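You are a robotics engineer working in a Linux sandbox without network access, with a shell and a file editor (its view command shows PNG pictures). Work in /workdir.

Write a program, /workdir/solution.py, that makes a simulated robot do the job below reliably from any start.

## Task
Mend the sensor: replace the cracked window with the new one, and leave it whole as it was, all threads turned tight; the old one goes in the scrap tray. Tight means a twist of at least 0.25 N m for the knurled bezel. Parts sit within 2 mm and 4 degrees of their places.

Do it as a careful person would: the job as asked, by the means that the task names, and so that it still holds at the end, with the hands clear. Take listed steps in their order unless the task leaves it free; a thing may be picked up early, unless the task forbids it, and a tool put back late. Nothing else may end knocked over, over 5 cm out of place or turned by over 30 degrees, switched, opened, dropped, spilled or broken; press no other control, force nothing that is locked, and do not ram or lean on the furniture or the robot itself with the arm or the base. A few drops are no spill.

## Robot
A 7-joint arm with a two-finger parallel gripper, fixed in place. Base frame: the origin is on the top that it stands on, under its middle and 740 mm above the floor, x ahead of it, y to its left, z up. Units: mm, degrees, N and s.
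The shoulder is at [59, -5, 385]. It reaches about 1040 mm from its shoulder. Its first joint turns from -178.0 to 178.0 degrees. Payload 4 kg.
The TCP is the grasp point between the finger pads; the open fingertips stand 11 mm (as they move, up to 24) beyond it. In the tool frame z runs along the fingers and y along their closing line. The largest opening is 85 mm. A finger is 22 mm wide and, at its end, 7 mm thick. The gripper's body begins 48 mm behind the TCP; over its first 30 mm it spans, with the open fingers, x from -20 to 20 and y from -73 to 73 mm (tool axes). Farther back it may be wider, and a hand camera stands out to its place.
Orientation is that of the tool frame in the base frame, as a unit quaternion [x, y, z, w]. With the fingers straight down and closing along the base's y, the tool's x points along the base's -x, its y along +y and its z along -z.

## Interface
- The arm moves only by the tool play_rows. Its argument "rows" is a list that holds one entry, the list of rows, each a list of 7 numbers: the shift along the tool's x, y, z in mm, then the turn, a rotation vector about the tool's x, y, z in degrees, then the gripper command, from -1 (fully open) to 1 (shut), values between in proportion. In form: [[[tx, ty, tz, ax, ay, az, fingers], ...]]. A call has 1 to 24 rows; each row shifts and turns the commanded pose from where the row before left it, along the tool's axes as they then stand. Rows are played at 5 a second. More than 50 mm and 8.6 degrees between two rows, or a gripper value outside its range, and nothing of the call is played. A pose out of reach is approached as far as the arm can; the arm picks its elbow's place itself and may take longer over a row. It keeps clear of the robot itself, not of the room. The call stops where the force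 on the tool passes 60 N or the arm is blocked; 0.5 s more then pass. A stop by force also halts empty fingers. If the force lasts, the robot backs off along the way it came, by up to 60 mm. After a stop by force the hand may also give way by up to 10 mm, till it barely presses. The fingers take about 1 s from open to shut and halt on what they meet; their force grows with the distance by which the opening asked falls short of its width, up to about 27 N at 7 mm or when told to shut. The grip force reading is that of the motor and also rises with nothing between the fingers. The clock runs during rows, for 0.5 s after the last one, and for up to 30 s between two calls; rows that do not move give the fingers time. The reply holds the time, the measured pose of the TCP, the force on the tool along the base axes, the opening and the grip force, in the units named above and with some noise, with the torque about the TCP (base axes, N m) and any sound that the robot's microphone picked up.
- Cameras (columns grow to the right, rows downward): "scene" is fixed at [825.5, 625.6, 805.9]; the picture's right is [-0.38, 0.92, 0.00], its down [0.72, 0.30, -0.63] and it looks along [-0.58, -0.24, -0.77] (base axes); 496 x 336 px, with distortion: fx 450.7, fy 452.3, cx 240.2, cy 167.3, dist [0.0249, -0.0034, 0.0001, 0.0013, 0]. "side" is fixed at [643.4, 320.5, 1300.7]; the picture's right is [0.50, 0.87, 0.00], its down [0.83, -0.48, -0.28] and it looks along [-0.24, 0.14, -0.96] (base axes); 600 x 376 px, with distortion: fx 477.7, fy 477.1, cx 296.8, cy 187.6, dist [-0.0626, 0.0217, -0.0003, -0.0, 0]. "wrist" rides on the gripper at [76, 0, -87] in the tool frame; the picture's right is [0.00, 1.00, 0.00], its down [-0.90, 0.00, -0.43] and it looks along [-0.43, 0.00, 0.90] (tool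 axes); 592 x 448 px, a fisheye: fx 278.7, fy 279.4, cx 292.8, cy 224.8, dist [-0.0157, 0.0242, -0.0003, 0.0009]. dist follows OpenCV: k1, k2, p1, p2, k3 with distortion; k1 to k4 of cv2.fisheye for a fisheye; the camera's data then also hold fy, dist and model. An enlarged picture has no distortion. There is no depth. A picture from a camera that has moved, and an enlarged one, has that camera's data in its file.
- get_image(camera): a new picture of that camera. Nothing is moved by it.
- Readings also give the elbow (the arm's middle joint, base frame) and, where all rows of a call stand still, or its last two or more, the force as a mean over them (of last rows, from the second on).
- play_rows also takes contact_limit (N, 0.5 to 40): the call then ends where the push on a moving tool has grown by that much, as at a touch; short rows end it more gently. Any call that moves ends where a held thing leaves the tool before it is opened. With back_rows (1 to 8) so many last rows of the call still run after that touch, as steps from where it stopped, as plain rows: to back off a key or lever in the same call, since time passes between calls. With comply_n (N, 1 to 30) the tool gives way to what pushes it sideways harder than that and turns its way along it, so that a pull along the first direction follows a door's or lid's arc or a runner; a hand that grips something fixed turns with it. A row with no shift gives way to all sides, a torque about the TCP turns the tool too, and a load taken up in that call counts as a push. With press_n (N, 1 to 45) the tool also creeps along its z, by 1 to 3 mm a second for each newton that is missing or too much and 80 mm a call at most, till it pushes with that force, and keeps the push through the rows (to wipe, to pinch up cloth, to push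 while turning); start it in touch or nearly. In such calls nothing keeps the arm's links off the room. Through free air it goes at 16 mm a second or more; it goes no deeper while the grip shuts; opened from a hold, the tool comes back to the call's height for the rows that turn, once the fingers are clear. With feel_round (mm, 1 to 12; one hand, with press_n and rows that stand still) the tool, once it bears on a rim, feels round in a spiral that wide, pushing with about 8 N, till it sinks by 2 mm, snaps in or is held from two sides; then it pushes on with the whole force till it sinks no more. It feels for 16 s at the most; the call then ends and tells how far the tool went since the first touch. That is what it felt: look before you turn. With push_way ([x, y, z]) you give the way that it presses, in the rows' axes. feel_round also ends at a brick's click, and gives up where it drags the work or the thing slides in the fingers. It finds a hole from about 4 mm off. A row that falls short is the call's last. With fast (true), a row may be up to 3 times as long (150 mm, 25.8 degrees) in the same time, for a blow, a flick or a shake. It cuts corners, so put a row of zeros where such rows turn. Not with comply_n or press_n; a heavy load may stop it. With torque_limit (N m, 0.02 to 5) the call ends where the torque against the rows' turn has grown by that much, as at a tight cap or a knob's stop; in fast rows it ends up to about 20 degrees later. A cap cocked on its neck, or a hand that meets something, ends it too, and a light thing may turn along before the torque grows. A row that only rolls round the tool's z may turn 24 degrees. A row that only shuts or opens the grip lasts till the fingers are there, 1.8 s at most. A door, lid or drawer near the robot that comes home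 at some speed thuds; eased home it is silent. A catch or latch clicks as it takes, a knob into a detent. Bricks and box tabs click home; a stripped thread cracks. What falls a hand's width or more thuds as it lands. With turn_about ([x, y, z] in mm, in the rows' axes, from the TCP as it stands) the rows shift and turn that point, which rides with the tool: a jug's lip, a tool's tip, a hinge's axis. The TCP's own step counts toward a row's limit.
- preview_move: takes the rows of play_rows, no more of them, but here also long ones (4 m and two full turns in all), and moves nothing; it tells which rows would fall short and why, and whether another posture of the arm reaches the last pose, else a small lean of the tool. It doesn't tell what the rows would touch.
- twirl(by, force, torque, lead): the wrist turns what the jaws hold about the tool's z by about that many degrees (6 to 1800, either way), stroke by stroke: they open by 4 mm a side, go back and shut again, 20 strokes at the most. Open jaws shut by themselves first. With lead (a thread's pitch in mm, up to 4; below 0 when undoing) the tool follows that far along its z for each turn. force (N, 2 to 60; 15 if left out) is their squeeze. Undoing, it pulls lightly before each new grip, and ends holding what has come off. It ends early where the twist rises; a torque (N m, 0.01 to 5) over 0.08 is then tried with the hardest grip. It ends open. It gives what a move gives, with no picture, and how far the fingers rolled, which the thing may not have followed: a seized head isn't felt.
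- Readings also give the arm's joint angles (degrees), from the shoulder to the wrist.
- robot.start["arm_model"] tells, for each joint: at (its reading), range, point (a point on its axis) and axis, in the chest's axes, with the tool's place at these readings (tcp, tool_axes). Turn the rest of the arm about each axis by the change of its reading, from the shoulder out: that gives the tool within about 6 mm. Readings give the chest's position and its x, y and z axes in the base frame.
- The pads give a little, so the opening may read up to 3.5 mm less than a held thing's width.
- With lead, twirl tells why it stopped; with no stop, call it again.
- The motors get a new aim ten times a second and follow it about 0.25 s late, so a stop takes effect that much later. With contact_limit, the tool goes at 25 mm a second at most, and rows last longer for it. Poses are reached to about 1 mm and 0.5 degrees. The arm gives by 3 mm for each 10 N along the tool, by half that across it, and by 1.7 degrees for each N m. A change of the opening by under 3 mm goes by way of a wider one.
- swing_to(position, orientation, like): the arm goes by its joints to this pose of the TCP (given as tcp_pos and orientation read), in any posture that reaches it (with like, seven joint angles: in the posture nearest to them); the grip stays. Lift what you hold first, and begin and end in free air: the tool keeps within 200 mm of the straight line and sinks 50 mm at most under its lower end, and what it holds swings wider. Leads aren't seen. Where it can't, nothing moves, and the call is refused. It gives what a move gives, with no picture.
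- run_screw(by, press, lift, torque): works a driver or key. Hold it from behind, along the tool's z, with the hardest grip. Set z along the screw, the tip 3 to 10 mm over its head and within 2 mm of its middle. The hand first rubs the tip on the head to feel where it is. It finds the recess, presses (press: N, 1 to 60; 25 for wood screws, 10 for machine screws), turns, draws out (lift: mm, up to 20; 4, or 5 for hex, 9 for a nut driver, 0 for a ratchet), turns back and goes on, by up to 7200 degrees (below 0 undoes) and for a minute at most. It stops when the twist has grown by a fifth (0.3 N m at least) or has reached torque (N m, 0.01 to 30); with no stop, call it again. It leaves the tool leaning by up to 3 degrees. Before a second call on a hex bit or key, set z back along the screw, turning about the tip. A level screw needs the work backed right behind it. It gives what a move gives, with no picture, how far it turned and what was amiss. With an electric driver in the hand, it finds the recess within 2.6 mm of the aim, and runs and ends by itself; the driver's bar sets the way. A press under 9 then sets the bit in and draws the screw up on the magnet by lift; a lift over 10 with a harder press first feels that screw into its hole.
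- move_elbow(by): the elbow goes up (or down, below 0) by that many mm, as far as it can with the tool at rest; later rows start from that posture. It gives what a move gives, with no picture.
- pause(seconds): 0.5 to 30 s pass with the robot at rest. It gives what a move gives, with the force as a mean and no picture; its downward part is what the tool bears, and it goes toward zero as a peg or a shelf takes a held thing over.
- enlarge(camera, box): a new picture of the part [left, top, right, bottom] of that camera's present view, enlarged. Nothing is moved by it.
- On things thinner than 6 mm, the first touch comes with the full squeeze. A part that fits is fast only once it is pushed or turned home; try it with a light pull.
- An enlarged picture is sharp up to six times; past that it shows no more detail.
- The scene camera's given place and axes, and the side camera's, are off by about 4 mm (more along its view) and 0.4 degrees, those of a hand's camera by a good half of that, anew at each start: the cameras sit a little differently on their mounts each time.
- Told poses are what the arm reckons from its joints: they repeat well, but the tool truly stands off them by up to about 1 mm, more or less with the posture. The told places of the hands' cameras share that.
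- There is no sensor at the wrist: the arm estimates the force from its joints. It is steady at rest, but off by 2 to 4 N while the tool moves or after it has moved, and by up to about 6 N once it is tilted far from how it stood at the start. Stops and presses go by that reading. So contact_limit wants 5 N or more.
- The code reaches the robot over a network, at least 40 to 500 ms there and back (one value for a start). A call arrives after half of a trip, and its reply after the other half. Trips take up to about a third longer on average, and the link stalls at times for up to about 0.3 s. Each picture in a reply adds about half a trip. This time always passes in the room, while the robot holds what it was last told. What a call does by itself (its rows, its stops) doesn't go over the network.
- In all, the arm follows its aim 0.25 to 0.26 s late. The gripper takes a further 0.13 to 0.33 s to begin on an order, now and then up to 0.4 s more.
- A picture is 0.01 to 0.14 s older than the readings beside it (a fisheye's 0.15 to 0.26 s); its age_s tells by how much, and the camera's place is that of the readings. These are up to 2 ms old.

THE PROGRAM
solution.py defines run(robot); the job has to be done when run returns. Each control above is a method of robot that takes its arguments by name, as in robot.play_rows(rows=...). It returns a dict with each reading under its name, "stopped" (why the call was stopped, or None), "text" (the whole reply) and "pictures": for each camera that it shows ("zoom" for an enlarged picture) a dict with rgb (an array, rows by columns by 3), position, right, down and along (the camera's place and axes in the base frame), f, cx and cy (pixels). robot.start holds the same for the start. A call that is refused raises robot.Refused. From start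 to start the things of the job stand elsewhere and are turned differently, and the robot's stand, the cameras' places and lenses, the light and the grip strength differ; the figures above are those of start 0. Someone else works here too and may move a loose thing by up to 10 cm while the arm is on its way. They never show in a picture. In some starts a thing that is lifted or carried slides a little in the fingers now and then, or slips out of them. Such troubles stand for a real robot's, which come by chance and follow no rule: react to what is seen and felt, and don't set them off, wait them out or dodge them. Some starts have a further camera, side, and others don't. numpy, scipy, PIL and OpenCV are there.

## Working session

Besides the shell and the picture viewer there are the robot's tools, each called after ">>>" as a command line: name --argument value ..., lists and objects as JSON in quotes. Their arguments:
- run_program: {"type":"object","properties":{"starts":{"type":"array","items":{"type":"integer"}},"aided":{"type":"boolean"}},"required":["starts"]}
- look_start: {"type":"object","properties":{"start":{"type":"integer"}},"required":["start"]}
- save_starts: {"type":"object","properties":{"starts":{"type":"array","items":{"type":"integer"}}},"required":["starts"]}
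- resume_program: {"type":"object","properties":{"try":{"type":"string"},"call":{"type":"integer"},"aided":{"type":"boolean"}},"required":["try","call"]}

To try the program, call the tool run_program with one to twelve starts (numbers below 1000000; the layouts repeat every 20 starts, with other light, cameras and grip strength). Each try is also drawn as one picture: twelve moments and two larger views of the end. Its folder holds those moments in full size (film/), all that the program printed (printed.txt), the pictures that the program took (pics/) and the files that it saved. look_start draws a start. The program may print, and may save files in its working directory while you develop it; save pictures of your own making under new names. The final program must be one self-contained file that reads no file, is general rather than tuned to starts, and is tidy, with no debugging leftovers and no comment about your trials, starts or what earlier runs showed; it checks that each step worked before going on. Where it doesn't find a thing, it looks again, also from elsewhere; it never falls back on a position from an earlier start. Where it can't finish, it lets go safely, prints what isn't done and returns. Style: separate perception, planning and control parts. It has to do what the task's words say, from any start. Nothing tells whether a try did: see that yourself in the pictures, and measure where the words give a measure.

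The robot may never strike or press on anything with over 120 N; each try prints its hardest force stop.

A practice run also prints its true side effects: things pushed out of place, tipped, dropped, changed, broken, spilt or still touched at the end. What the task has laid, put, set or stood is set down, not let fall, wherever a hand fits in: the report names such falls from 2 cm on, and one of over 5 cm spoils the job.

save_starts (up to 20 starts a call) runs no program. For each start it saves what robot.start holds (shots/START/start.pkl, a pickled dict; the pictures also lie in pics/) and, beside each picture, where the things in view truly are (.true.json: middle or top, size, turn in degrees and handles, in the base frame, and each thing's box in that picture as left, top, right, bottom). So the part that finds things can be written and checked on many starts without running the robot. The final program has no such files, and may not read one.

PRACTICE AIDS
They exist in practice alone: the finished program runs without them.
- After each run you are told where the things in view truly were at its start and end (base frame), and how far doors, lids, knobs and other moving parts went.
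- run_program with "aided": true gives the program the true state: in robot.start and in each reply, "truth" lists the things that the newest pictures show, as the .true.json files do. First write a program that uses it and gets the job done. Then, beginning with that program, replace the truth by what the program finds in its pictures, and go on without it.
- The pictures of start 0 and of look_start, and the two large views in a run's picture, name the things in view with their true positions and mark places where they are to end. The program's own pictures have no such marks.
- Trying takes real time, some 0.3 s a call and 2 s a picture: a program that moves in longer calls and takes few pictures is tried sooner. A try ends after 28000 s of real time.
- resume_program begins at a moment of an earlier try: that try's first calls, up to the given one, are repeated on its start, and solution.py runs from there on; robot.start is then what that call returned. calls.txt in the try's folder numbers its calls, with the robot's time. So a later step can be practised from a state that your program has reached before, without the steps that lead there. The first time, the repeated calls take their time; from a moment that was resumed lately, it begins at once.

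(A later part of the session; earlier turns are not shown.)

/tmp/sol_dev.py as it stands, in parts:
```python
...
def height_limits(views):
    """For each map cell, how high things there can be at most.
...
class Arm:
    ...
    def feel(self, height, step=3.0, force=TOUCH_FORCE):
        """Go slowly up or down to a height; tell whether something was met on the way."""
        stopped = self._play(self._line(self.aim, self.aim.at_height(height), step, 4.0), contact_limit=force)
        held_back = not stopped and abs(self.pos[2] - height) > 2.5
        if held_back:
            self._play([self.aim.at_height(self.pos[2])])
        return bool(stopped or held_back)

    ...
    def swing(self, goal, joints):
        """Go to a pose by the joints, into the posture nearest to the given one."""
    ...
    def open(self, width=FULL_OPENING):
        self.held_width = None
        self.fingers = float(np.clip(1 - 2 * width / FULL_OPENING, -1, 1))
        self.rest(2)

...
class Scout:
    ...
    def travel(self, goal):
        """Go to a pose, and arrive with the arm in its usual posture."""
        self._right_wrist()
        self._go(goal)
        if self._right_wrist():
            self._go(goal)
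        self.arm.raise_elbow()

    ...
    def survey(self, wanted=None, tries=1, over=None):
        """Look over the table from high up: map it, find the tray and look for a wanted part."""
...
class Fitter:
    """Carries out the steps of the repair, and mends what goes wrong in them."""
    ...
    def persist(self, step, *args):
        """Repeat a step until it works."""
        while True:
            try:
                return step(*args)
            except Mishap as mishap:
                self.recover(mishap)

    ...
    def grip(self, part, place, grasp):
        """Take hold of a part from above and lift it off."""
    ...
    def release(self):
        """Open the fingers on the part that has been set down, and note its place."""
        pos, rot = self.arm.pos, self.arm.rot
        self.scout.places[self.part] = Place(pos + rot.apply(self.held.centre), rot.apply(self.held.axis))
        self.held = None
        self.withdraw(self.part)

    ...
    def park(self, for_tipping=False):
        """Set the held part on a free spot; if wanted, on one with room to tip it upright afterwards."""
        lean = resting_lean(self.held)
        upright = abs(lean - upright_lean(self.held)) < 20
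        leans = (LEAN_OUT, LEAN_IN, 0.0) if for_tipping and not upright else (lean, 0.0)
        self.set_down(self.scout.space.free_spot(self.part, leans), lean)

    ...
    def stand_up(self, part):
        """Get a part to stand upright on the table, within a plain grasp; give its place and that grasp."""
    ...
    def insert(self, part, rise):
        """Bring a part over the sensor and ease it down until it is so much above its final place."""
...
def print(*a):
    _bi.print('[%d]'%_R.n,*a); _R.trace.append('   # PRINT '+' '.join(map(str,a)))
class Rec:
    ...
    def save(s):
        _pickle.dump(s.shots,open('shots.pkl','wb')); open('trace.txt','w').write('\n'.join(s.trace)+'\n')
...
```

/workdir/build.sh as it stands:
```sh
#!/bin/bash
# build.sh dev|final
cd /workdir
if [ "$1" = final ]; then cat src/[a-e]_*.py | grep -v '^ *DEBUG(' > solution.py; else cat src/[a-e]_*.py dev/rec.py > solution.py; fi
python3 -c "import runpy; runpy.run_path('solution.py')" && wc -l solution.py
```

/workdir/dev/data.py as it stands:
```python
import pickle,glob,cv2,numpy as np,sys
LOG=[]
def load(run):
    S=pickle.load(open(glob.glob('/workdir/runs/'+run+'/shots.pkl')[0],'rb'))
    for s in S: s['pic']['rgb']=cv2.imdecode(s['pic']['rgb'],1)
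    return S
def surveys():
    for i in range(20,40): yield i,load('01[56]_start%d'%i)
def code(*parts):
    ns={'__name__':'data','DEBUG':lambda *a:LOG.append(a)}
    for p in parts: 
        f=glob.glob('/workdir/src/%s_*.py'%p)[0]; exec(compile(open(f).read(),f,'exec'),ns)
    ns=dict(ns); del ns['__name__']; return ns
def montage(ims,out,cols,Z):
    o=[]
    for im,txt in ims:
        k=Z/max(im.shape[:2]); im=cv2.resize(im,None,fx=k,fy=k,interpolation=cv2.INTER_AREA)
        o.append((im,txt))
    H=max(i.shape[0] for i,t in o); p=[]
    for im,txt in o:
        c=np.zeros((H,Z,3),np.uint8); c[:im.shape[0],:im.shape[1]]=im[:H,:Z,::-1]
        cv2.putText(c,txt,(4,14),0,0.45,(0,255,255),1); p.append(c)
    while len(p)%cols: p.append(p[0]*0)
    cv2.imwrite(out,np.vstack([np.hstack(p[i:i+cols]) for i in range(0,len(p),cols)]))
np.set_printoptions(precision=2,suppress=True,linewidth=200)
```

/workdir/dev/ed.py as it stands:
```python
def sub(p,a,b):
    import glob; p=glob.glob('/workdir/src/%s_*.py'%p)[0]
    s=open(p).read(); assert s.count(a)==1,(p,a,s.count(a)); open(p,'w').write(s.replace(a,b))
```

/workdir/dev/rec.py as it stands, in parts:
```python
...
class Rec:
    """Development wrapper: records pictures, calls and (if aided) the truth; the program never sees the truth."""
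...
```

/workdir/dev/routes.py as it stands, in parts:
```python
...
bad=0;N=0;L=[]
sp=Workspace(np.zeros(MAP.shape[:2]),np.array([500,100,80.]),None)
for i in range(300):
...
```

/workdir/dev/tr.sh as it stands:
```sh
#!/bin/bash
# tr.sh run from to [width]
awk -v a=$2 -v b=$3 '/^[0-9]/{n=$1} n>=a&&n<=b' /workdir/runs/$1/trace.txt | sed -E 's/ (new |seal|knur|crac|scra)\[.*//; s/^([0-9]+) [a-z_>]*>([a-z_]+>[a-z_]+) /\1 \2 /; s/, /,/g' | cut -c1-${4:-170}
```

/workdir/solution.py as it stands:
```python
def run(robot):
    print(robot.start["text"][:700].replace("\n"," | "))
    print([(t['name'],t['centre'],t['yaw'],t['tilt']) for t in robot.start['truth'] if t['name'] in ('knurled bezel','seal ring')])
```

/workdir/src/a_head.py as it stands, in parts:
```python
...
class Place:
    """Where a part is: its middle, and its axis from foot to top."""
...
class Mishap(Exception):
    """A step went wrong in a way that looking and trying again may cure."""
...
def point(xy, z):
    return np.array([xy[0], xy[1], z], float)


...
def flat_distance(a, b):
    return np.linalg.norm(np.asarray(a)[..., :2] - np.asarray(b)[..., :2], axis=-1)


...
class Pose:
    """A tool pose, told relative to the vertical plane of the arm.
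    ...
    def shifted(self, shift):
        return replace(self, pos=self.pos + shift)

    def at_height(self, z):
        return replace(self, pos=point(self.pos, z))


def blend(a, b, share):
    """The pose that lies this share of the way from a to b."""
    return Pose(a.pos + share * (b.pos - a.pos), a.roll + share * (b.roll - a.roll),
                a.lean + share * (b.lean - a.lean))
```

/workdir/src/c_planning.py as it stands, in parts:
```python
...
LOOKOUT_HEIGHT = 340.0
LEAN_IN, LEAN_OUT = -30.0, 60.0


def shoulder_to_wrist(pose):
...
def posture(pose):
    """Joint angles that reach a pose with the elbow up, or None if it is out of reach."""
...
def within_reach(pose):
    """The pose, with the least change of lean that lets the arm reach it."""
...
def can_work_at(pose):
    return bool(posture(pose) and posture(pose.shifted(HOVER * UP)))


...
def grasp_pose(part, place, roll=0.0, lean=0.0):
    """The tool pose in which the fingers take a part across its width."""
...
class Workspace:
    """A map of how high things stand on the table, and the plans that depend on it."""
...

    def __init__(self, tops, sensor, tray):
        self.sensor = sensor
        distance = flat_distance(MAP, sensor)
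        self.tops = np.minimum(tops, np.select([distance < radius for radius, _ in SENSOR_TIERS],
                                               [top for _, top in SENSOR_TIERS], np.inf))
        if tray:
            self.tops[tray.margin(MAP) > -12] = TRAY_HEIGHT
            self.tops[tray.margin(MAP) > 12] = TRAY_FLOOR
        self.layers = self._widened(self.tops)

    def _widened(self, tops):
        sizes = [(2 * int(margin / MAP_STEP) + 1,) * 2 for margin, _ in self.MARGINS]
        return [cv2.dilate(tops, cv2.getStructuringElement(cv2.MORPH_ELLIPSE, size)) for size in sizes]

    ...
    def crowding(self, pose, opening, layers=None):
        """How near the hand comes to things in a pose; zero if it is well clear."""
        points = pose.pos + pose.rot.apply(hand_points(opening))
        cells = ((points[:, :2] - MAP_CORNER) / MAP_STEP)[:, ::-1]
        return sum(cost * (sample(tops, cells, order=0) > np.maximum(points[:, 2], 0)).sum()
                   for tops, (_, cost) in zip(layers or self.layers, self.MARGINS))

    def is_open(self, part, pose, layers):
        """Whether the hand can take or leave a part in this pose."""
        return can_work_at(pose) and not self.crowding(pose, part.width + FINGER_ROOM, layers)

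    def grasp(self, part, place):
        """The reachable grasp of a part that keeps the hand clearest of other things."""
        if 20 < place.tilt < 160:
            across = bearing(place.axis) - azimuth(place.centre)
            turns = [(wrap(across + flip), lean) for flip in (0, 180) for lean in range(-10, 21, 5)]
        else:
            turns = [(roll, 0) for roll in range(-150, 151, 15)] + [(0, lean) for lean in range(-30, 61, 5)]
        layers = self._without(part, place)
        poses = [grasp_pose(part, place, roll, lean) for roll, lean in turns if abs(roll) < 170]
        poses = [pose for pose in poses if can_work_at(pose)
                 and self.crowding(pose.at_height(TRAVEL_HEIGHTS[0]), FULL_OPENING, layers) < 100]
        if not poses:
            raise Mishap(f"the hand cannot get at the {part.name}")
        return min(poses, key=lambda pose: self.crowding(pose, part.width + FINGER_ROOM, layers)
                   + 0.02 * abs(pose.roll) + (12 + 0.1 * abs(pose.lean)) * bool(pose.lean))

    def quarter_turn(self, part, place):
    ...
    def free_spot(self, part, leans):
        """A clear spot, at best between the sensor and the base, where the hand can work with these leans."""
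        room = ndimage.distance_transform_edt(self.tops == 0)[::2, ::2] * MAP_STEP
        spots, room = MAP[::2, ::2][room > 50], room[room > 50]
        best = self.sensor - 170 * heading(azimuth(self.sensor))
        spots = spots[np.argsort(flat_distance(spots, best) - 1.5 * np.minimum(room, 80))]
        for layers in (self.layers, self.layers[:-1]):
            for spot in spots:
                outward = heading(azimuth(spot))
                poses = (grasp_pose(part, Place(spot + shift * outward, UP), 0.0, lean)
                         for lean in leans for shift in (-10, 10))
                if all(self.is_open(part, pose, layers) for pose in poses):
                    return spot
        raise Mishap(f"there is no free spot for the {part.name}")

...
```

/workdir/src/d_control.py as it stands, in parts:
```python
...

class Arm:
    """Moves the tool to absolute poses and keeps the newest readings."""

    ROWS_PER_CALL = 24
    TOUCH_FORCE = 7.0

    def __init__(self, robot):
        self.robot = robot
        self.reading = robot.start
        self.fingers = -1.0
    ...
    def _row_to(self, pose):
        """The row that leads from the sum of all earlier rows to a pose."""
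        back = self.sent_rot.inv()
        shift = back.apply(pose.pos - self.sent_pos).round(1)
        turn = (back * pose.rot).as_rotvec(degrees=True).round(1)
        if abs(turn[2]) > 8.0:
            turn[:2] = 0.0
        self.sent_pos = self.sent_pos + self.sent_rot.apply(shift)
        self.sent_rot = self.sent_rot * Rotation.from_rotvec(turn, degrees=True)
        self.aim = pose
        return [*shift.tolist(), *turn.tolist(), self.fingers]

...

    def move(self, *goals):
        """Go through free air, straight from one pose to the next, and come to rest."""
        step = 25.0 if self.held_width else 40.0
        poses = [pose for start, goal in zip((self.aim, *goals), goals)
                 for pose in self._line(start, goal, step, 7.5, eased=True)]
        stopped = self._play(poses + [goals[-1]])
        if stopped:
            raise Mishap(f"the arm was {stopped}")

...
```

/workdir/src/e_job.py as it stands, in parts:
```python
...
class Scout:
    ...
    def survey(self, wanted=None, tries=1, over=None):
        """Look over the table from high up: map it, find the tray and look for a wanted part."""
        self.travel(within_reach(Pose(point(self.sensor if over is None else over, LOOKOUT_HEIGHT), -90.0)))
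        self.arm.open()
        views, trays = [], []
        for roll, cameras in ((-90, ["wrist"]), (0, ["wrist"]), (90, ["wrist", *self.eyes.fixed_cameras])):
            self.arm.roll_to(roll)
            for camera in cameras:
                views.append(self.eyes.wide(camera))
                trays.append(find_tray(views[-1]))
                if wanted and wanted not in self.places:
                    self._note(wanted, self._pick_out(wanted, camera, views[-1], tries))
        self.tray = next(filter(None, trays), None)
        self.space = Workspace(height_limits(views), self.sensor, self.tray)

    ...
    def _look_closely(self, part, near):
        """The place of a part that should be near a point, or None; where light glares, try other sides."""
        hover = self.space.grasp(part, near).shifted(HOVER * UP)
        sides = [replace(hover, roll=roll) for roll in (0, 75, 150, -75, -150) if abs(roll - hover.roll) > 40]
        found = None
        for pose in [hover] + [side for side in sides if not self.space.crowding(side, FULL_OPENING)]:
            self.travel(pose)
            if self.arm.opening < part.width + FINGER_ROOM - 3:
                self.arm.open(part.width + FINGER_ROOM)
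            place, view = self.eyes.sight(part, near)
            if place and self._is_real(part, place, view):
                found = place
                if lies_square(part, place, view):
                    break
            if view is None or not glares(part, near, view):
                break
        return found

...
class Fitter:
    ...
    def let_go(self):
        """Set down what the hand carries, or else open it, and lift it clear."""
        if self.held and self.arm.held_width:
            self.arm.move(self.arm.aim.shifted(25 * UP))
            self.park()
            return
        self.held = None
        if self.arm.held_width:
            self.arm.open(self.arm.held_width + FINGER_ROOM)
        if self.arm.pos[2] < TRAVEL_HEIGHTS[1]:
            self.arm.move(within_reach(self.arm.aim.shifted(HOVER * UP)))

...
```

```bash
cd /workdir/dev && python3 - <<'E'
from ed import sub
sub('c','''    def __init__(self, tops, sensor, tray):
        self.sensor = sensor
''','''    def __init__(self, tops, sensor, tray, meets_body):
        self.sensor, self.meets_body = sensor, meets_body
''')
sub('c','''        return can_work_at(pose) and not self.crowding(pose, part.width + FINGER_ROOM, layers)
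''','''        return (can_work_at(pose) and not self.crowding(pose, part.width + FINGER_ROOM, layers)
                and not self.meets_body(pose))
''')
sub('c','''        if not poses:
            raise Mishap(f"the hand cannot get at the {part.name}")
        return min(poses, key=lambda pose: self.crowding(pose, part.width + FINGER_ROOM, layers)
                   + 0.02 * abs(pose.roll) + (12 + 0.1 * abs(pose.lean)) * bool(pose.lean))
''','''        poses.sort(key=lambda pose: self.crowding(pose, part.width + FINGER_ROOM, layers)
                   + 0.02 * abs(pose.roll) + (12 + 0.1 * abs(pose.lean)) * bool(pose.lean))
        for pose in poses:
            if not self.meets_body(pose):
                return pose
        raise Mishap(f"the hand cannot get at the {part.name}")
''')
sub('c','''        spots, room = MAP[::2, ::2][room > 50], room[room > 50]
''','''        usable = (room > 50) & (flat_distance(MAP[::2, ::2], SHOULDER) > NEAREST_SPOT)
        spots, room = MAP[::2, ::2][usable], room[usable]
''')
sub('c','''LEAN_IN, LEAN_OUT = -30.0, 60.0
''','''LEAN_IN, LEAN_OUT = -30.0, 60.0
NEAREST_SPOT = 345.0  # nearer to the shoulder, the robot's own stand hems the hand in
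''')
sub('d','''    def move(self, *goals):
''','''    def meets_body(self, pose):
        """Whether the arm would meet the robot's own body in coming down to a pose; moves nothing."""
        way = [blend(self.aim, pose.shifted(HOVER * UP), share) for share in np.linspace(0, 1, 5)] + [pose]
        rows = [[*np.concatenate(step_between(a.pos, a.rot, b)).tolist(), self.fingers]
                for a, b in zip(way, way[1:])]
        return "robot's body" in self.robot.preview_move(rows=[rows])["text"]

    def move(self, *goals):
''')
sub('d','''        back = self.sent_rot.inv()
        shift = back.apply(pose.pos - self.sent_pos).round(1)
        turn = (back * pose.rot).as_rotvec(degrees=True).round(1)
''','''        shift, turn = step_between(self.sent_pos, self.sent_rot, pose)
''')
sub('d','''class Arm:
''','''def step_between(pos, rot, pose):
    """The shift and the turn, in the tool's axes, that lead from a place and an attitude to a pose."""
    back = rot.inv()
    return back.apply(pose.pos - pos).round(1), (back * pose.rot).as_rotvec(degrees=True).round(1)


class Arm:
''')
sub('e','''            self.arm.move(self.arm.aim.shifted(25 * UP))
            self.park()
''','''            if self.arm.pos[2] < TRAVEL_HEIGHTS[0]:
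                self.arm.move(within_reach(self.arm.aim.shifted(25 * UP)))
            self.park()
''')
sub('e','''        for pose in [hover] + [side for side in sides if not self.space.crowding(side, FULL_OPENING)]:
            self.travel(pose)
''','''        for pose in [hover, *sides]:
            if pose is not hover and (self.space.crowding(pose, FULL_OPENING) or self.arm.meets_body(pose)):
                continue
            self.travel(pose)
''')
sub('e','''Workspace(height_limits(views), self.sensor, self.tray)''','''Workspace(height_limits(views), self.sensor, self.tray, self.arm.meets_body)''')
E
sed -i 's/80.\]),None)/80.]),None,None)/' routes.py; cd ..; ./build.sh dev; awk 'length>110' src/*.py
```

```text
1572 solution.py
        up, over = (within_reach(replace(end.at_height(max(height, end.pos[2])), lean=min(end.lean, most_lean)))
            DEBUG("INSERT", part.name, self.held.centre, self.held.axis, self.arm.pos[:2] - start.pos[:2], self.arm.pos[2] - home)
```

```bash
cd /workdir/dev && python3 - <<'E'
from ed import sub
sub('c','''    for most_lean in np.arange(LEAN_OUT, LEAN_IN, -5):
        up, over = (within_reach(replace(end.at_height(max(height, end.pos[2])), lean=min(end.lean, most_lean)))
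                    for end in (start, goal))
''','''    raised = [end.at_height(max(height, end.pos[2])) for end in (start, goal)]
    for most_lean in np.arange(LEAN_OUT, LEAN_IN, -5):
        up, over = (within_reach(replace(end, lean=min(end.lean, most_lean))) for end in raised)
''')
E
ls -t *.py *.sh | head -40; grep -l "Fitter(" *.py | grep -v final
```

```text
routes.py
picpos.py
endviews.py
final_v2.py
x_probe.py
final_v1.py
last_dev.py
x_undo.py
t15.py
t14.py
ed.py
t13.py
t12.py
t11.py
t10.py
t9.py
dig.py
x_twist.py
rec.py
ov.py
tr.sh
t8.py
t7.py
t6.py
t5.py
t4.py
data.py
t3.py
t1.py
t2.py
bench.py
dims.py
pick.py
tfit.py
cstat_p.py
prof.py
cstat.py
collect.py
show.py
flip.py
last_dev.py
x_probe.py
```

```bash
cd /workdir && cat > dev/x_resume.py <<'E'

def run(robot):
    global _R
    r=dict(robot.pause(seconds=0.5)); pics={}; truth={}
    for cam in ('wrist','scene','side'):
        try:
            g=robot.get_image(camera=cam); pics.update(g['pictures']); truth.update({t['name']:t for t in g['truth']})
        except robot.Refused: pass
    r['pictures']=pics
    class P:
        start=r; Refused=robot.Refused
        def __getattr__(s,n): return getattr(robot,n)
    _R=Rec(P())
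    try:
        f=Fitter(_R); s=f.scout; s.sensor=np.array(SENSOR_AT)
        for n,p in (('new window',WINDOW),('cracked window',OLD_WINDOW),('seal ring',SEAL),('knurled bezel',BEZEL)):
            if n in truth: s.places[p]=Place(np.array(truth[n]['centre']),UP)
        s.survey()
        for p in TEST:
            f.persist(f.put_on,p)
    finally: _R.save()
E
./build.sh dev; cat dev/x_resume.py >> solution.py; echo "SENSOR_AT=[254.2,453.,83.5]; TEST=[WINDOW]" >> solution.py; awk '$1>=118 && $1<=136' runs/047_start1020/calls.txt | tr '\n' ';'
```

```text
1572 solution.py
118 237.4 s enlarge;119 238.4 s get_image;120 244.2 s play_rows;121 248.5 s play_rows;122 248.6 s enlarge;123 257.6 s play_rows;124 259.4 s play_rows;125 260.7 s play_rows;126 260.8 s get_image;127 261.3 s enlarge;128 264.3 s play_rows;129 264.4 s get_image;130 267.1 s play_rows;131 267.3 s get_image;132 267.7 s get_image;133 268.1 s get_image;134 275.3 s play_rows;135 280.8 s play_rows;136 282.0 s play_rows;
```

>>> resume_program --try "047_start1020" --call 134 --aided true

```text
start 1020: the program crashed; ended at 1770 s after 1228 calls; force stops 0; side effects: new window is still touched; picture: runs/059_start1020/film.png
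truly, at the start (base frame, mm): new window middle [274.0, 655.0, 8.0], turned -69.0 degrees; seal ring middle [254.0, 453.0, 88.0], turned 45.0 degrees; knurled bezel middle [254.0, 453.0, 83.0], turned 45.0 degrees; cracked window middle [254.0, 453.0, 80.0], turned 45.0 degrees; scrap tray inside top [413.0, 495.0, 4.0], turned 37.0 degrees; scrap tray middle [413.0, 495.0, 14.0], turned 37.0 degrees
truly, at the end (base frame, mm): new window middle [105.0, 432.0, 32.0], turned -51.0 degrees; seal ring middle [84.0, 299.0, 6.0], turned -12.0 degrees; knurled bezel middle [188.0, 293.0, 15.0], turned -115.0 degrees; cracked window middle [417.0, 500.0, 12.0], turned 109.0 degrees; scrap tray inside top [413.0, 495.0, 4.0], turned 37.0 degrees; service leaflet middle [84.0, 702.0, 133.0], turned 46.0 degrees; scrap tray middle [413.0, 495.0, 14.0], turned 37.0 degrees; seal carton middle [-241.0, 410.0, 30.0], turned 41.0 degrees; window carton middle [-184.0, 226.0, 30.0], turned 52.0 degrees
ed out of the fingers.
[1026] Trying again, as the new window did not go into its place.
[1135] Trying again, as the new window did not go into its place.
[1205] Trying again, as the new window did not come down where it should.
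Traceback (most recent call last):
  File "solution.py", line 1239, in persist
    return step(*args)
  File "solution.py", line 1457, in put_on
    self.insert(part, rise)
    ~~~~~~~~~~~^^^^^^^^^^^^
  File "solution.py", line 1408, in insert
    self.grip(part, *self.stand_up(part))
                     ~~~~~~~~~~~~~^^^^^^
  File "solution.py", line 1352, in stand_up
    self.park(for_tipping=True)
    ~~~~~~~~~^^^^^^^^^^^^^^^^^^
  File "solution.py", line 1321, in park
    self.set_down(self.scout.space.free_spot(self.part, leans), lean)
    ~~~~~~~~~~~~~^^^^^^^^^^^^^^^^^^^^^^^^^^^^^^^^^^^^^^^^^^^^^^^^^^^^
  File "solution.py", line 1313, in set_down
    raise Mishap(f"the {self.part.name} did not come down where it should")
<run_path>.Mishap: the new window did not come down where it should

During handling of the above exception, another exception occurred:

Traceback (most recent call last):
  File "solution.py", line 1239, in persist
    return step(*args)
  File "solution.py", line 1258, in let_go
    self.park()
    ~~~~~~~~~^^
  File "solution.py", line 1321, in park
    self.set_down(self.scout.space.free_spot(self.part, leans), lean)
    ~~~~~~~~~~~~~^^^^^^^^^^^^^^^^^^^^^^^^^^^^^^^^^^^^^^^^^^^^^^^^^^^^
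  File "solution.py", line 1313, in set_down
    raise Mishap(f"the {self.part.name} did not come down where it should")
<run_path>.Mishap: the new window did not come down where it should

During handling of the above exception, another exception occurred:

Traceback (most recent call last):
  File "solution.py", line 1592, in run
    f.persist(f.put_on,p)
    ~~~~~~~~~^^^^^^^^^^^^
  File "solution.py", line 1241, in persist
    self.recover(mishap)
    ~~~~~~~~~~~~^^^^^^^^
  File "solution.py", line 1249, in recover
    self.persist(self.let_go)
    ~~~~~~~~~~~~^^^^^^^^^^^^^
  File "solution.py", line 1241, in persist
    self.recover(mishap)
    ~~~~~~~~~~~~^^^^^^^^
  File "solution.py", line 1247, in recover
    raise GiveUp(str(mishap))
<run_path>.GiveUp: the new window did not come down where it should
```

```bash
cd /workdir && ./build.sh dev; cat dev/x_resume.py >> solution.py; echo "SENSOR_AT=[190.,550.,83.5]; TEST=[BEZEL]" >> solution.py
```

```text
1572 solution.py
```

>>> resume_program --try "047_start1023" --call 181 --aided true

```text
start 1023: the program crashed; ended at 1986 s after 1282 calls; force stops 0; side effects: window bezel is still touched; picture: runs/060_start1023/film.png
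truly, at the start (base frame, mm): new window middle [172.0, 760.0, 8.0], turned 39.0 degrees; seal ring middle [190.0, 550.0, 88.0], turned -90.0 degrees; knurled bezel middle [190.0, 550.0, 83.0], turned -90.0 degrees; cracked window middle [190.0, 550.0, 80.0], turned -90.0 degrees; scrap tray inside top [92.0, 347.0, 4.0], turned -125.0 degrees; scrap tray middle [92.0, 347.0, 14.0], turned -125.0 degrees; service leaflet middle [406.0, 617.0, 133.0], turned -96.0 degrees
truly, at the end (base frame, mm): new window middle [191.0, 550.0, 80.0], turned 45.0 degrees; seal ring middle [178.0, 556.0, 85.0], turned 163.0 degrees; knurled bezel middle [189.0, 553.0, 109.0], turned -68.0 degrees; cracked window middle [92.0, 348.0, 12.0], turned -82.0 degrees; scrap tray inside top [92.0, 347.0, 4.0], turned -125.0 degrees; service leaflet middle [406.0, 617.0, 133.0], turned -96.0 degrees; scrap tray middle [92.0, 347.0, 14.0], turned -125.0 degrees
[104] Trying again, as the bezel did not go into its place.
[196] Trying again, as the bezel did not go into its place.
[273] Trying again, as the bezel did not go into its place.
[362] Trying again, as the bezel did not go into its place.
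[440] Trying again, as the bezel did not go into its place.
[531] Trying again, as the bezel did not go into its place.
[610] Trying again, as the bezel did not go into its place.
[699] Trying again, as the bezel did not go into its place.
[778] Trying again, as the bezel did not go into its place.
[873] Trying again, as the bezel did not go into its place.
[941] Trying again, as the bezel did not go into its place.
[1021] Trying again, as the bezel did not go into its place.
[1104] Trying again, as the bezel did not go into its place.
[1193] Trying again, as the bezel did not go into its place.
Traceback (most recent call last):
  File "solution.py", line 1239, in persist
    return step(*args)
  File "solution.py", line 1457, in put_on
    self.insert(part, rise)
    ~~~~~~~~~~~^^^^^^^^^^^^
  File "solution.py", line 1425, in insert
    raise Mishap(f"the {part.name} did not go into its place")
<run_path>.Mishap: the bezel did not go into its place

During handling of the above exception, another exception occurred:

Traceback (most recent call last):
  File "solution.py", line 1592, in run
    f.persist(f.put_on,p)
    ~~~~~~~~~^^^^^^^^^^^^
  File "solution.py", line 1241, in persist
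    self.recover(mishap)
    ~~~~~~~~~~~~^^^^^^^^
  File "solution.py", line 1247, in recover
    raise GiveUp(str(mishap))
<run_path>.GiveUp: the bezel did not go into its place
```

```bash
cd /workdir && grep -h "Trying\|!!" runs/059_start1020/printed.txt | cut -c1-150; grep -B1 -m3 "INSERT" runs/059_start1020/trace.txt | sed -E 's/.*(new \[[^ ]* [^ ]* [^ ]*).*/\1/' ; grep -B1 -m3 "INSERT" runs/060_start1023/trace.txt | sed -E 's/.*(knur\[[^ ]* [^ ]* [^ ]*).*/\1/'; grep -h "CAL" runs/048_start102[03]/trace.txt; dev/tr.sh 059_start1020 1188 1215 200
```

```text
[132] Trying again, as the new window did not go into its place.
[250] Trying again, as the new window did not go into its place.
[365] Trying again, as the new window did not go into its place.
[371] !! recover>let_go>park>set_down>travel>_go>move ['heard: thud', 'stopped in row 12: the held thing left the tool; the commanded pose is now the 
[371] Trying again, as a part slipped out of the fingers.
[491] Trying again, as the new window did not go into its place.
[606] Trying again, as the new window did not go into its place.
[726] Trying again, as the new window did not go into its place.
[823] Trying again, as the new window did not come down where it should.
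[839] Trying again, as the new window did not come down where it should.
[868] Trying again, as the new window did not come down where it should.
[930] !! put_on>insert>travel>_go>move ['stopped in row 8: the held thing left the tool; the commanded pose is now the measured one']
[930] Trying again, as a part slipped out of the fingers.
[1026] Trying again, as the new window did not go into its place.
[1135] Trying again, as the new window did not go into its place.
[1205] Trying again, as the new window did not come down where it should.
new [255, 452, 80]/25/1
   # INSERT new window [ 0.44 -1.83 20.04] [ 0.02  0.   -1.  ] [-0.81  0.83] 3.36
--
new [255, 452, 80]/25/1
   # INSERT new window [ 0.23 -1.73 20.16] [ 0.02 -0.   -1.  ] [-1.3   0.79] 3.34
--
new [255, 452, 80]/25/1
   # INSERT new window [ 0.15 -1.76 20.45] [ 0.02  0.01 -1.  ] [0.14 0.06] 3.25
knur[190, 550, 88]/175/0
   # INSERT bezel [-1.3   1.65  8.24] [-0.01  0.   -1.  ] [ 1.7  -0.04] 1.56
--
knur[190, 550, 88]/177/0
   # INSERT bezel [-1.47  1.45 10.44] [-0.03  0.01 -1.  ] [ 0.17 -1.46] 2.16
--
knur[189, 552, 107]/177/0
   # INSERT bezel [-1.57  1.53 10.67] [-0.02  0.01 -1.  ] [ 0.73 -0.74] 20.93
   # CAL [253.49 453.68  83.5 ] [-0.92  0.97  3.39] 0.23
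   # CAL [190.7  550.41  83.5 ] [ 1.3  -1.09  2.18] 0.26
1188 open>rest t1738.0 [285.1,279.8,84.4] F[-1.8,0.9,1.5] T0.04 w52.3/0.1 j[38,43,-15,124,34,14,30] 
1189 settle>rest t1739.0 [284.1,276.6,84.6] F[-1.1,1.3,0.6] T0.04 w52.3/0.1 j[38,42,-14,125,34,13,29] 
1190 settle>rest t1739.8 [283.0,276.6,84.6] F[0.4,0.6,0.9] T-0.09 w52.3/0.0 j[38,42,-14,125,34,13,29] 
1191 grip>feel t1742.5 [282.9,279.2,35.0] F[-3.0,0.2,2.1] T0.02 w52.3/0.0 j[44,50,-6,124,36,4,27] 
1192 shut_on>rest t1744.3 [282.2,278.6,34.6] F[-0.4,-1.0,0.2] T-0.05 w33.9/43.8 j[44,50,-6,125,36,4,27] 
1193 lift_off>feel t1745.8 [282.6,277.7,44.8] F[-0.3,0.3,-0.1] T-0.05 w33.9/44.2 j[43,48,-8,125,36,6,27] 
1201 _go>move t1752.3 [324.6,353.5,74.8] F[-1.0,0.7,-0.7] T0.02 w33.9/43.9 j[46,47,-7,109,8,21,-4] 
1202 _go>move t1753.1 [324.6,353.4,74.7] F[-0.7,0.6,-1.3] T0.02 w33.9/44.4 j[46,47,-7,109,8,21,-4] 
1203 in_hand>close PIC 163 wrist
   # fit new window [319.5  351.63  51.6 ] [ 0.04 -0.04  1.  ] 0.85 0.67
1204 set_down>feel t1756.0 [324.0,354.7,40.5] F[-0.6,0.1,0.1] T0.03 w33.9/43.8 j[47,51,-6,109,8,17,-4] 
1205 set_down>feel t1756.9 [323.9,354.4,43.7] F[-0.5,0.5,-0.4] T-0.11 w33.9/44.7 j[47,51,-6,109,8,18,-4] 
   # DOWN new window [-5.14 -2.19 23.06] [ 0.02  0.01 -1.  ] True 12.25
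   # PRINT Trying again,as the new window did not come down where it should.
1206 let_go>move t1758.1 [324.7,353.2,68.9] F[-2.0,0.5,0.0] T-0.07 w33.9/44.0 j[46,48,-7,109,8,21,-4] 
```

```bash
cd /workdir && dev/tr.sh 059_start1020 9 32 190; echo; dev/tr.sh 060_start1023 9 28 190
```

```text
9 survey>wide PIC 5 wrist
10 survey>wide PIC 6 scene
11 survey>wide PIC 7 side
13 _go>move t299.5 [224.8,526.0,248.7] F[-1.4,0.9,-0.1] T-0.02 w85.0/0.1 j[41,61,-72,75,57,82,-50] 
14 _go>move t304.9 [189.8,611.9,140.7] F[-0.5,0.7,0.5] T0.08 w85.0/0.1 j[59,66,-47,61,46,69,-159] 
15 _go>move t306.8 [189.3,612.2,79.9] F[-1.4,-0.7,0.8] T0.03 w85.0/0.1 j[59,71,-45,62,48,63,-161] 
16 travel>raise_elbow t308.9 [189.8,612.3,80.4] F[1.7,0.5,0.3] T0.02 w85.0/0.1 j[71,63,-14,63,16,54,-144] ['out of reach,approached as far as the arm can: row 1']
17 sight>close PIC 8 wrist
   # fit new window [188.92 612.58  11.43] [-0.    0.02 -1.  ] 0.84 0.78
20 _go>move t313.5 [189.3,612.9,84.1] F[-0.2,-0.1,-0.4] T0.11 w85.0/0.0 j[68,64,-20,63,22,55,-118] 
21 travel>raise_elbow t314.7 [189.4,612.9,84.5] F[-0.8,1.5,-1.4] T0.08 w85.0/0.0 j[71,63,-15,63,16,54,-115] ['out of reach,approached as far as the arm can: row 1']
22 open>rest t316.3 [189.4,613.0,84.5] F[-0.8,1.1,-1.1] T0.12 w51.9/0.0 j[71,63,-15,63,16,54,-115] 
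23 grip>feel t319.0 [189.4,612.7,34.0] F[-0.5,0.5,-0.7] T0.06 w51.9/0.1 j[71,68,-14,63,17,50,-115] 
24 shut_on>rest t321.0 [189.3,612.5,34.7] F[-1.5,0.2,0.2] T0.08 w33.9/43.5 j[71,68,-14,63,17,50,-115] 
25 lift_off>feel t322.5 [189.4,613.0,44.4] F[-0.4,0.5,0.3] T-0.07 w33.9/43.7 j[71,67,-14,63,16,51,-115] 
30 _go>move t328.5 [256.7,397.5,139.7] F[-1.2,1.2,0.3] T0.1 w33.9/43.5 j[43,44,-30,105,33,39,-60] 
31 _go>move t332.3 [283.6,308.8,70.4] F[-1.1,-0.7,-0.1] T0.02 w33.9/44.1 j[36,48,-24,119,51,23,-49] 
32 travel>raise_elbow t334.4 [283.9,308.8,70.6] F[-0.6,0.5,-0.6] T0.16 w33.9/43.7 j[47,45,-8,119,22,16,-21] ['out of reach,approached as far as the arm can: row 1']

9 survey>roll_to t371.4 [190.3,550.1,339.7] F[-0.8,-0.4,-0.4] T0.06 w85.3/0.0 j[48,62,-87,63,63,100,53] 
10 survey>wide PIC 5 wrist
11 survey>wide PIC 6 scene
12 survey>wide PIC 7 side
20 _go>move t380.2 [165.7,338.7,194.3] F[0.5,0.2,-0.3] T0.03 w85.3/0.0 j[29,45,-66,119,53,53,-84] 
21 _go>move t384.1 [156.2,259.4,74.5] F[-0.1,-1.1,0.0] T0.06 w85.3/0.0 j[50,45,-25,138,91,18,-165] 
22 _go>move t388.8 [190.0,550.5,379.8] F[0.4,-0.6,-1.3] T0.08 w85.3/0.0 j[53,47,-58,57,38,92,-97] 
23 _right_wrist>swing t394.6 [190.0,550.3,380.4] F[-0.5,-0.9,-0.4] T-0.04 w85.3/0.1 j[76,36,0,59,0,84,0] 
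24 swing>move t395.6 [189.9,550.5,379.6] F[-0.5,-0.3,-0.2] T-0.01 w85.3/0.0 j[76,37,0,58,0,84,0] 
25 _go>move t400.7 [156.7,258.3,74.3] F[0.3,-0.7,0.3] T0.07 w85.3/0.0 j[69,41,0,139,-23,0,-50] 
26 sight>close PIC 8 wrist
   # fit bezel [155.28 259.27  16.84] [-0.02  0.    1.  ] 0.75 1.0
```

```bash
cd /workdir/dev && cat > drift.py <<'E'
import pickle,sys,glob,numpy as np
from scipy.spatial.transform import Rotation
for d in sorted(sum((glob.glob('/workdir/runs/%s*'%a) for a in sys.argv[1:]),[])):
    S=pickle.load(open(d+'/shots.pkl','rb'))
    t=[(s['n'],np.degrees(np.arccos(-Rotation.from_quat(s['quat']).apply([0,0,1])[2]))) for s in S if s['cam']=='zoom']
    t=[x for x in t if x[1]<2.8]
    print(d[-13:],' '.join('%d:%.1f'%t[i] for i in np.linspace(0,len(t)-1,12).astype(int)))
E
python3 drift.py 048 059 060 045; python3 dig.py 048; python3 dig.py 045; grep -h "stopped" ../runs/059_start1020/trace.txt | sed -E "s/.*'stopped/stopped/; s/'\].*//; s/[0-9.]+/N/g" | sort | uniq -c
```

```text
045_start1003 3:0.0 80:0.3 153:0.1 180:0.4 201:0.1 215:0.1 236:0.2 256:0.2 270:0.1 292:0.4 312:0.0 326:0.0
045_start1004 3:0.2 21:0.2 26:0.3 33:0.4 77:0.1 88:0.2 96:0.3 120:0.2 155:0.1 167:0.2 182:0.3 235:0.4
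s/045_start51 3:0.1 20:0.3 25:0.2 32:0.0 69:0.2 77:0.4 92:0.2 121:0.1 135:0.2 155:0.1 165:0.1 209:0.3
s/045_start55 3:0.1 21:0.1 26:0.3 33:0.3 78:0.3 87:0.2 102:0.3 123:0.3 147:0.2 158:0.5 176:0.1 228:0.1
s/045_start56 3:0.2 21:0.3 26:0.5 33:0.3 70:0.1 79:0.1 94:0.3 115:0.6 135:0.3 146:0.4 164:0.2 228:0.3
s/045_start60 3:0.1 20:0.3 25:0.2 35:0.3 78:0.1 87:0.3 107:0.3 119:0.3 138:0.1 160:0.3 171:0.2 272:0.1
048_start1020 3:0.1 20:0.2 25:0.1 34:0.1 75:0.3 93:0.2 106:0.1 119:0.2 138:0.3 156:0.2 166:0.1 270:0.4
048_start1021 3:0.0 6:0.0 9:0.0 29:0.3 36:0.1 78:0.2 87:0.1 104:0.5 130:0.3 156:0.2 167:0.2 221:0.1
048_start1023 3:0.1 20:0.1 25:0.2 36:0.1 79:0.3 88:0.0 106:0.2 129:0.4 147:0.1 172:0.2 187:0.1 285:0.4
048_start1029 3:0.2 21:0.3 26:0.1 35:0.3 75:0.3 91:0.1 102:0.2 115:0.1 133:0.3 159:0.4 170:0.3 274:0.2
059_start1020 17:0.1 75:1.3 159:1.9 229:2.5 430:0.2 481:0.5 565:1.4 643:2.3 948:0.2 1007:1.2 1085:1.8 1222:2.6
060_start1023 26:0.3 156:0.2 251:0.1 355:0.5 471:0.1 576:0.3 680:0.2 789:0.3 910:0.4 1010:0.5 1165:0.5 1271:0.3
1020 grip 44 F6 j2 72 cal 0.2 dn b-0.3 s-0.9 c-1.2 in n-0.1 s-0.6 b-0.7 run -122/0.0 tw -146 -147 -147 0.82 |
1021 grip 29 F4 j2 77 cal 0.5 dn b+0.2 s-0.8 c-0.9 in n+0.1 s-0.3 b+0.2 run -125/0.0 tw 171 171 171 0.64 | 3/p4:sensor 0.10 0.78 4/p5:sensor 0.40 0.83 6/p7:sensor 0.07 0.69 7/p8:sensor 0.20 0.92
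1023 grip 35 F5 j2 76 cal 0.3 dn b+0.2 s+0.1 c-0.1 n-0.8 in n-0.1 s+0.4 b-0.1 run -101/0.0 tw 86 86 85 0.67 | 106/p24:cracked 0.78 0.53
1029 grip 26 F5 j2 77 cal 0.2 dn b-0.2 s-0.4 c-0.4 in n+0.0 s-0.2 b+0.2 run -109/0.0 tw 176 176 174 0.43 |
51 grip 42 F4 j2 79 cal 0.2 dn b-0.3 s+0.8 c-0.2 in n+0.1 s-0.4 b-0.1 run -101/0.0 tw 173 173 172 0.63 |
55 grip 43 F7 j2 78 cal 0.3 dn b-0.3 s+0.2 c+0.3 in n-0.7 s-0.1 b-0.2 run -99/0.0 tw 173 172 172 0.76 | 113/p24:cracked 0.77 0.56 173:seat seal [1.49, 0.3, 0.59, 0.4]
56 grip 37 F5 j2 79 cal 0.2 dn b-0.1 s-1.1 c-0.5 in n-0.3 s-0.5 b+0.1 run -105/0.0 tw 175 173 172 0.69 | 161:seat seal [1.62, -0.0, 0.9, 0.66]
60 grip 34 F5 j2 76 cal 0.1 dn b-0.5 s-0.9 c-0.7 in n-0.2 s-0.9 b-0.2 run -102/0.0 tw -137 -138 -138 0.43 |
1003 grip 30 F3 j2 77 cal 0.4 dn b-0.2 s+0.1 c-0.4 n-0.2 in run tw | 145/p31:new 0.19 0.69 145/p31:new 0.24 0.78 148/p33:new 0.16 0.78 148/p33:new 0.49 0.28 151/p35:new 0.18 0.72 151/p35:new 0.31 0.64 153/p37:new 0.20 1.00 153/p37:new 0.29 1.00
1004 grip 24 F4 j2 78 cal 0.4 dn b-0.4 s-0.7 c-1.8 in n-0.2 s-0.3 b+0.1 run -104/0.0 tw -165 -167 -167 0.49 | 115/p27:new 0.59 0.53 115/p27:new 0.61 0.53 179:seat seal [1.47, -0.04, 1.05, 0.36]
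      1 N put_on>insert>feel tN [N, N, N] F[-N, -N, -N] T-N wN/N j[N, N, -N, N, N, N, -N] ["stopped in row N: the force on the tool changed by as much as was asked; the commanded pose now lies on the row's line, as far alo"] new [N, N, N]/N/N seal[N, N, N]/-N/N knur[N, N, N]/-N/N crac[N, N, N]/N/N scra[N, N, N]/N/N
      1 N put_on>insert>feel tN [N, N, N] F[-N, -N, -N] TN wN/N j[N, N, -N, N, N, N, -N] ["stopped in row N: the force on the tool changed by as much as was asked; the commanded pose now lies on the row's line, as far alo"] new [N, N, N]/-N/N seal[N, N, N]/-N/N knur[N, N, N]/-N/N crac[N, N, N]/N/N scra[N, N, N]/N/N
      1 N put_on>insert>feel tN [N, N, N] F[-N, -N, N] T-N wN/N j[N, N, -N, N, N, N, -N] ["stopped in row N: the force on the tool changed by as much as was asked; the commanded pose now lies on the row's line, as far alo"] new [N, N, N]/-N/N seal[N, N, N]/-N/N knur[N, N, N]/-N/N crac[N, N, N]/N/N scra[N, N, N]/N/N
      3 N put_on>insert>feel tN [N, N, N] F[-N, -N, N] T-N wN/N j[N, N, -N, N, N, N, -N] ["stopped in row N: the force on the tool changed by as much as was asked; the commanded pose now lies on the row's line, as far alo"] new [N, N, N]/N/N seal[N, N, N]/-N/N knur[N, N, N]/-N/N crac[N, N, N]/N/N scra[N, N, N]/N/N
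      1 N put_on>insert>feel tN [N, N, N] F[-N, -N, N] TN wN/N j[N, N, -N, N, N, N, -N] ["stopped in row N: the force on the tool changed by as much as was asked; the commanded pose now lies on the row's line, as far alo"] new [N, N, N]/-N/N seal[N, N, N]/-N/N knur[N, N, N]/-N/N crac[N, N, N]/N/N scra[N, N, N]/N/N
      6 N put_on>insert>feel tN [N, N, N] F[-N, -N, N] TN wN/N j[N, N, -N, N, N, N, -N] ["stopped in row N: the force on the tool changed by as much as was asked; the commanded pose now lies on the row's line, as far alo"] new [N, N, N]/N/N seal[N, N, N]/-N/N knur[N, N, N]/-N/N crac[N, N, N]/N/N scra[N, N, N]/N/N
      2 N put_on>insert>feel tN [N, N, N] F[-N, N, -N] TN wN/N j[N, N, -N, N, N, N, -N] ["stopped in row N: the force on the tool changed by as much as was asked; the commanded pose now lies on the row's line, as far alo"] new [N, N, N]/N/N seal[N, N, N]/-N/N knur[N, N, N]/-N/N crac[N, N, N]/N/N scra[N, N, N]/N/N
      5 N put_on>insert>feel tN [N, N, N] F[-N, N, N] T-N wN/N j[N, N, -N, N, N, N, -N] ["stopped in row N: the force on the tool changed by as much as was asked; the commanded pose now lies on the row's line, as far alo"] new [N, N, N]/-N/N seal[N, N, N]/-N/N knur[N, N, N]/-N/N crac[N, N, N]/N/N scra[N, N, N]/N/N
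      6 N put_on>insert>feel tN [N, N, N] F[-N, N, N] T-N wN/N j[N, N, -N, N, N, N, -N] ["stopped in row N: the force on the tool changed by as much as was asked; the commanded pose now lies on the row's line, as far alo"] new [N, N, N]/N/N seal[N, N, N]/-N/N knur[N, N, N]/-N/N crac[N, N, N]/N/N scra[N, N, N]/N/N
      2 N put_on>insert>feel tN [N, N, N] F[-N, N, N] TN wN/N j[N, N, -N, N, N, N, -N] ["stopped in row N: the force on the tool changed by as much as was asked; the commanded pose now lies on the row's line, as far alo"] new [N, N, N]/-N/N seal[N, N, N]/-N/N knur[N, N, N]/-N/N crac[N, N, N]/N/N scra[N, N, N]/N/N
     20 N put_on>insert>feel tN [N, N, N] F[-N, N, N] TN wN/N j[N, N, -N, N, N, N, -N] ["stopped in row N: the force on the tool changed by as much as was asked; the commanded pose now lies on the row's line, as far alo"] new [N, N, N]/N/N seal[N, N, N]/-N/N knur[N, N, N]/-N/N crac[N, N, N]/N/N scra[N, N, N]/N/N
      1 N put_on>insert>feel tN [N, N, N] F[N, N, N] T-N wN/N j[N, N, -N, N, N, N, -N] ["stopped in row N: the force on the tool changed by as much as was asked; the commanded pose now lies on the row's line, as far alo"] new [N, N, N]/-N/N seal[N, N, N]/-N/N knur[N, N, N]/-N/N crac[N, N, N]/N/N scra[N, N, N]/N/N
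      1 N put_on>insert>feel tN [N, N, N] F[N, N, N] T-N wN/N j[N, N, -N, N, N, N, -N] ["stopped in row N: the force on the tool changed by as much as was asked; the commanded pose now lies on the row's line, as far alo"] new [N, N, N]/N/N seal[N, N, N]/-N/N knur[N, N, N]/-N/N crac[N, N, N]/N/N scra[N, N, N]/N/N
      1 N put_on>insert>feel tN [N, N, N] F[N, N, N] TN wN/N j[N, N, -N, N, N, N, -N] ["stopped in row N: the force on the tool changed by as much as was asked; the commanded pose now lies on the row's line, as far alo"] new [N, N, N]/-N/N seal[N, N, N]/-N/N knur[N, N, N]/-N/N crac[N, N, N]/N/N scra[N, N, N]/N/N
      2 N put_on>insert>feel tN [N, N, N] F[N, N, N] TN wN/N j[N, N, -N, N, N, N, -N] ["stopped in row N: the force on the tool changed by as much as was asked; the commanded pose now lies on the row's line, as far alo"] new [N, N, N]/N/N seal[N, N, N]/-N/N knur[N, N, N]/-N/N crac[N, N, N]/N/N scra[N, N, N]/N/N
      1 N put_on>insert>stand_up>park>set_down>feel tN [N, N, N] F[-N, -N, N] TN wN/N j[N, N, -N, N, N, N, -N] ["stopped in row N: the force on the tool changed by as much as was asked; the commanded pose now lies on the row's line, as far alo"] new [N, N, N]/-N/N seal[N, N, N]/-N/N knur[N, N, N]/-N/N crac[N, N, N]/N/N scra[N, N, N]/N/N
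      1 N put_on>insert>stand_up>park>set_down>feel tN [N, N, N] F[-N, -N, N] TN wN/N j[N, N, -N, N, N, N, -N] ["stopped in row N: the force on the tool changed by as much as was asked; the commanded pose now lies on the row's line, as far alo"] new [N, N, N]/N/N seal[N, N, N]/-N/N knur[N, N, N]/-N/N crac[N, N, N]/N/N scra[N, N, N]/N/N
      1 N put_on>insert>stand_up>park>set_down>feel tN [N, N, N] F[-N, N, N] T-N wN/N j[N, N, -N, N, N, N, -N] ["stopped in row N: the force on the tool changed by as much as was asked; the commanded pose now lies on the row's line, as far alo"] new [N, N, N]/-N/N seal[N, N, N]/-N/N knur[N, N, N]/-N/N crac[N, N, N]/N/N scra[N, N, N]/N/N
      1 N put_on>insert>stand_up>park>set_down>feel tN [N, N, N] F[-N, N, N] TN wN/N j[N, N, -N, N, N, N, -N] ["stopped in row N: the force on the tool changed by as much as was asked; the commanded pose now lies on the row's line, as far alo"] new [N, N, N]/N/N seal[N, N, N]/-N/N knur[N, N, N]/-N/N crac[N, N, N]/N/N scra[N, N, N]/N/N
      1 N put_on>insert>stand_up>park>set_down>feel tN [N, N, N] F[N, N, N] TN wN/N j[N, N, -N, N, N, N, -N] ["stopped in row N: the force on the tool changed by as much as was asked; the commanded pose now lies on the row's line, as far alo"] new [N, N, N]/N/N seal[N, N, N]/-N/N knur[N, N, N]/-N/N crac[N, N, N]/N/N scra[N, N, N]/N/N
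      1 N recover>let_go>park>set_down>feel tN [N, N, N] F[-N, -N, -N] T-N wN/N j[N, N, -N, N, N, N, -N] ["stopped in row N: the force on the tool changed by as much as was asked; the commanded pose now lies on the row's line, as far alo"] new [N, N, N]/N/N seal[N, N, N]/-N/N knur[N, N, N]/-N/N crac[N, N, N]/N/N scra[N, N, N]/N/N
      1 N recover>let_go>park>set_down>feel tN [N, N, N] F[-N, -N, N] TN wN/N j[N, N, -N, N, N, N, -N] ["stopped in row N: the force on the tool changed by as much as was asked; the commanded pose now lies on the row's line, as far alo"] new [N, N, N]/-N/N seal[N, N, N]/-N/N knur[N, N, N]/-N/N crac[N, N, N]/N/N scra[N, N, N]/N/N
      1 N recover>let_go>park>set_down>feel tN [N, N, N] F[-N, -N, N] TN wN/N j[N, N, -N, N, N, N, -N] ["stopped in row N: the force on the tool changed by as much as was asked; the commanded pose now lies on the row's line, as far alo"] new [N, N, N]/N/N seal[N, N, N]/-N/N knur[N, N, N]/-N/N crac[N, N, N]/N/N scra[N, N, N]/N/N
      2 N recover>let_go>park>set_down>feel tN [N, N, N] F[-N, N, N] TN wN/N j[N, N, -N, N, N, N, -N] ["stopped in row N: the force on the tool changed by as much as was asked; the commanded pose now lies on the row's line, as far alo"] new [N, N, N]/N/N seal[N, N, N]/-N/N knur[N, N, N]/-N/N crac[N, N, N]/N/N scra[N, N, N]/N/N
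      1 N recover>let_go>park>set_down>feel tN [N, N, N] F[N, N, N] TN wN/N j[N, N, -N, N, N, N, -N] ["stopped in row N: the force on the tool changed by as much as was asked; the commanded pose now lies on the row's line, as far alo"] new [N, N, N]/N/N seal[N, N, N]/-N/N knur[N, N, N]/-N/N crac[N, N, N]/N/N scra[N, N, N]/N/N
      1 N recover>recover>recover>let_go>park>set_down>feel tN [N, N, N] F[N, N, N] TN wN/N j[N, N, -N, N, N, N, -N] ["stopped in row N: the force on the tool changed by as much as was asked; the commanded pose now lies on the row's line, as far alo"] new [N, N, N]/-N/N seal[N, N, N]/-N/N knur[N, N, N]/-N/N crac[N, N, N]/N/N scra[N, N, N]/N/N
      2 stopped in row N: the held thing left the tool; the commanded pose is now the measured one/workdir/dev/drift.py:5: RuntimeWarning: invalid value encountered in arccos
  t=[(s['n'],np.degrees(np.arccos(-Rotation.from_quat(s['quat']).apply([0,0,1])[2]))) for s in S if s['cam']=='zoom']
```

```bash
cd /workdir/dev && python3 - <<'E'
from ed import sub
sub('e','''            return False
        lookout = Pose(point(self.sensor, LOOKOUT_HEIGHT + 40))
        self._go(replace(lookout, roll=self.arm.aim.roll))
        self.arm.swing(lookout, posture(lookout))
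        return True
''','''            return False
        self.straighten()
        return True

    def straighten(self):
        """Go high over the sensor and take up the usual posture there."""
        lookout = Pose(point(self.sensor, LOOKOUT_HEIGHT + 40))
        self._go(replace(lookout, roll=self.arm.aim.roll))
        self.arm.swing(lookout, posture(lookout))
''')
sub('e','''        """Empty the hand, back off and map the table anew."""''','''        """Empty the hand, back off, straighten the arm and map the table anew."""''')
sub('e','''            self.persist(self.scout.survey, self.part)
''','''            self.persist(self.scout.straighten)
            self.persist(self.scout.survey, self.part)
''')
E
cat > x_meddle.py <<'E'

def meddle(f):
    rng=np.random.default_rng(int(abs(f.scout.sensor[0])*1000))
    for part in (WINDOW, SEAL, BEZEL):
        if part in f.meddled: continue
        f.scout.survey()
        place, grasp = f.stand_up(part)
        sp=f.scout.space
        d=flat_distance(MAP, place.centre)
        sp.tops=np.where(d < part.width/2+8, 0, sp.tops); sp.layers=sp._widened(sp.tops)
        room=ndimage.distance_transform_edt(sp.tops==0)*MAP_STEP
        c=MAP[(room>part.width/2+3)&(d>50)&(d<115)]
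        best=[]
        for t in c[rng.permutation(len(c))[:40]]:
            pl=Place(point(t,part.height/2),UP)
            cr=[(sp.crowding(p,part.width+FINGER_ROOM),p) for p in (grasp_pose(part,pl,r) for r in range(-150,151,30))]
            m=min(cr,key=lambda x:x[0]+0.01*abs(x[1].roll))
            if m[0]<30 and can_work_at(m[1]):
                best.append((m[0]*3+np.mean([x[0] for x in cr])*0.2+max(0,330-flat_distance(t,SHOULDER)),m[1]))
        best.sort(key=lambda x:-x[0])
        goal=next(p for _,p in best if not f.arm.meets_body(p))
        f.grip(part, place, grasp)
        f.scout.travel(goal.shifted(HOVER*UP)); f.arm.feel(goal.pos[2]-5); f.release()
        f.scout.places[part]=place; f.meddled.append(part)
        print('moved',part.name,goal.pos[:2].round(),'r',int(flat_distance(goal.pos,SHOULDER)))
_steps=Fitter.steps
def steps(f):
    s=_steps(f); f.meddled=[]; s.insert(6,('meddle',meddle,f)); return s[:8]
Fitter.steps=steps
E
cd ..; ./build.sh dev; cat dev/x_meddle.py >> solution.py
```

```text
1577 solution.py
```

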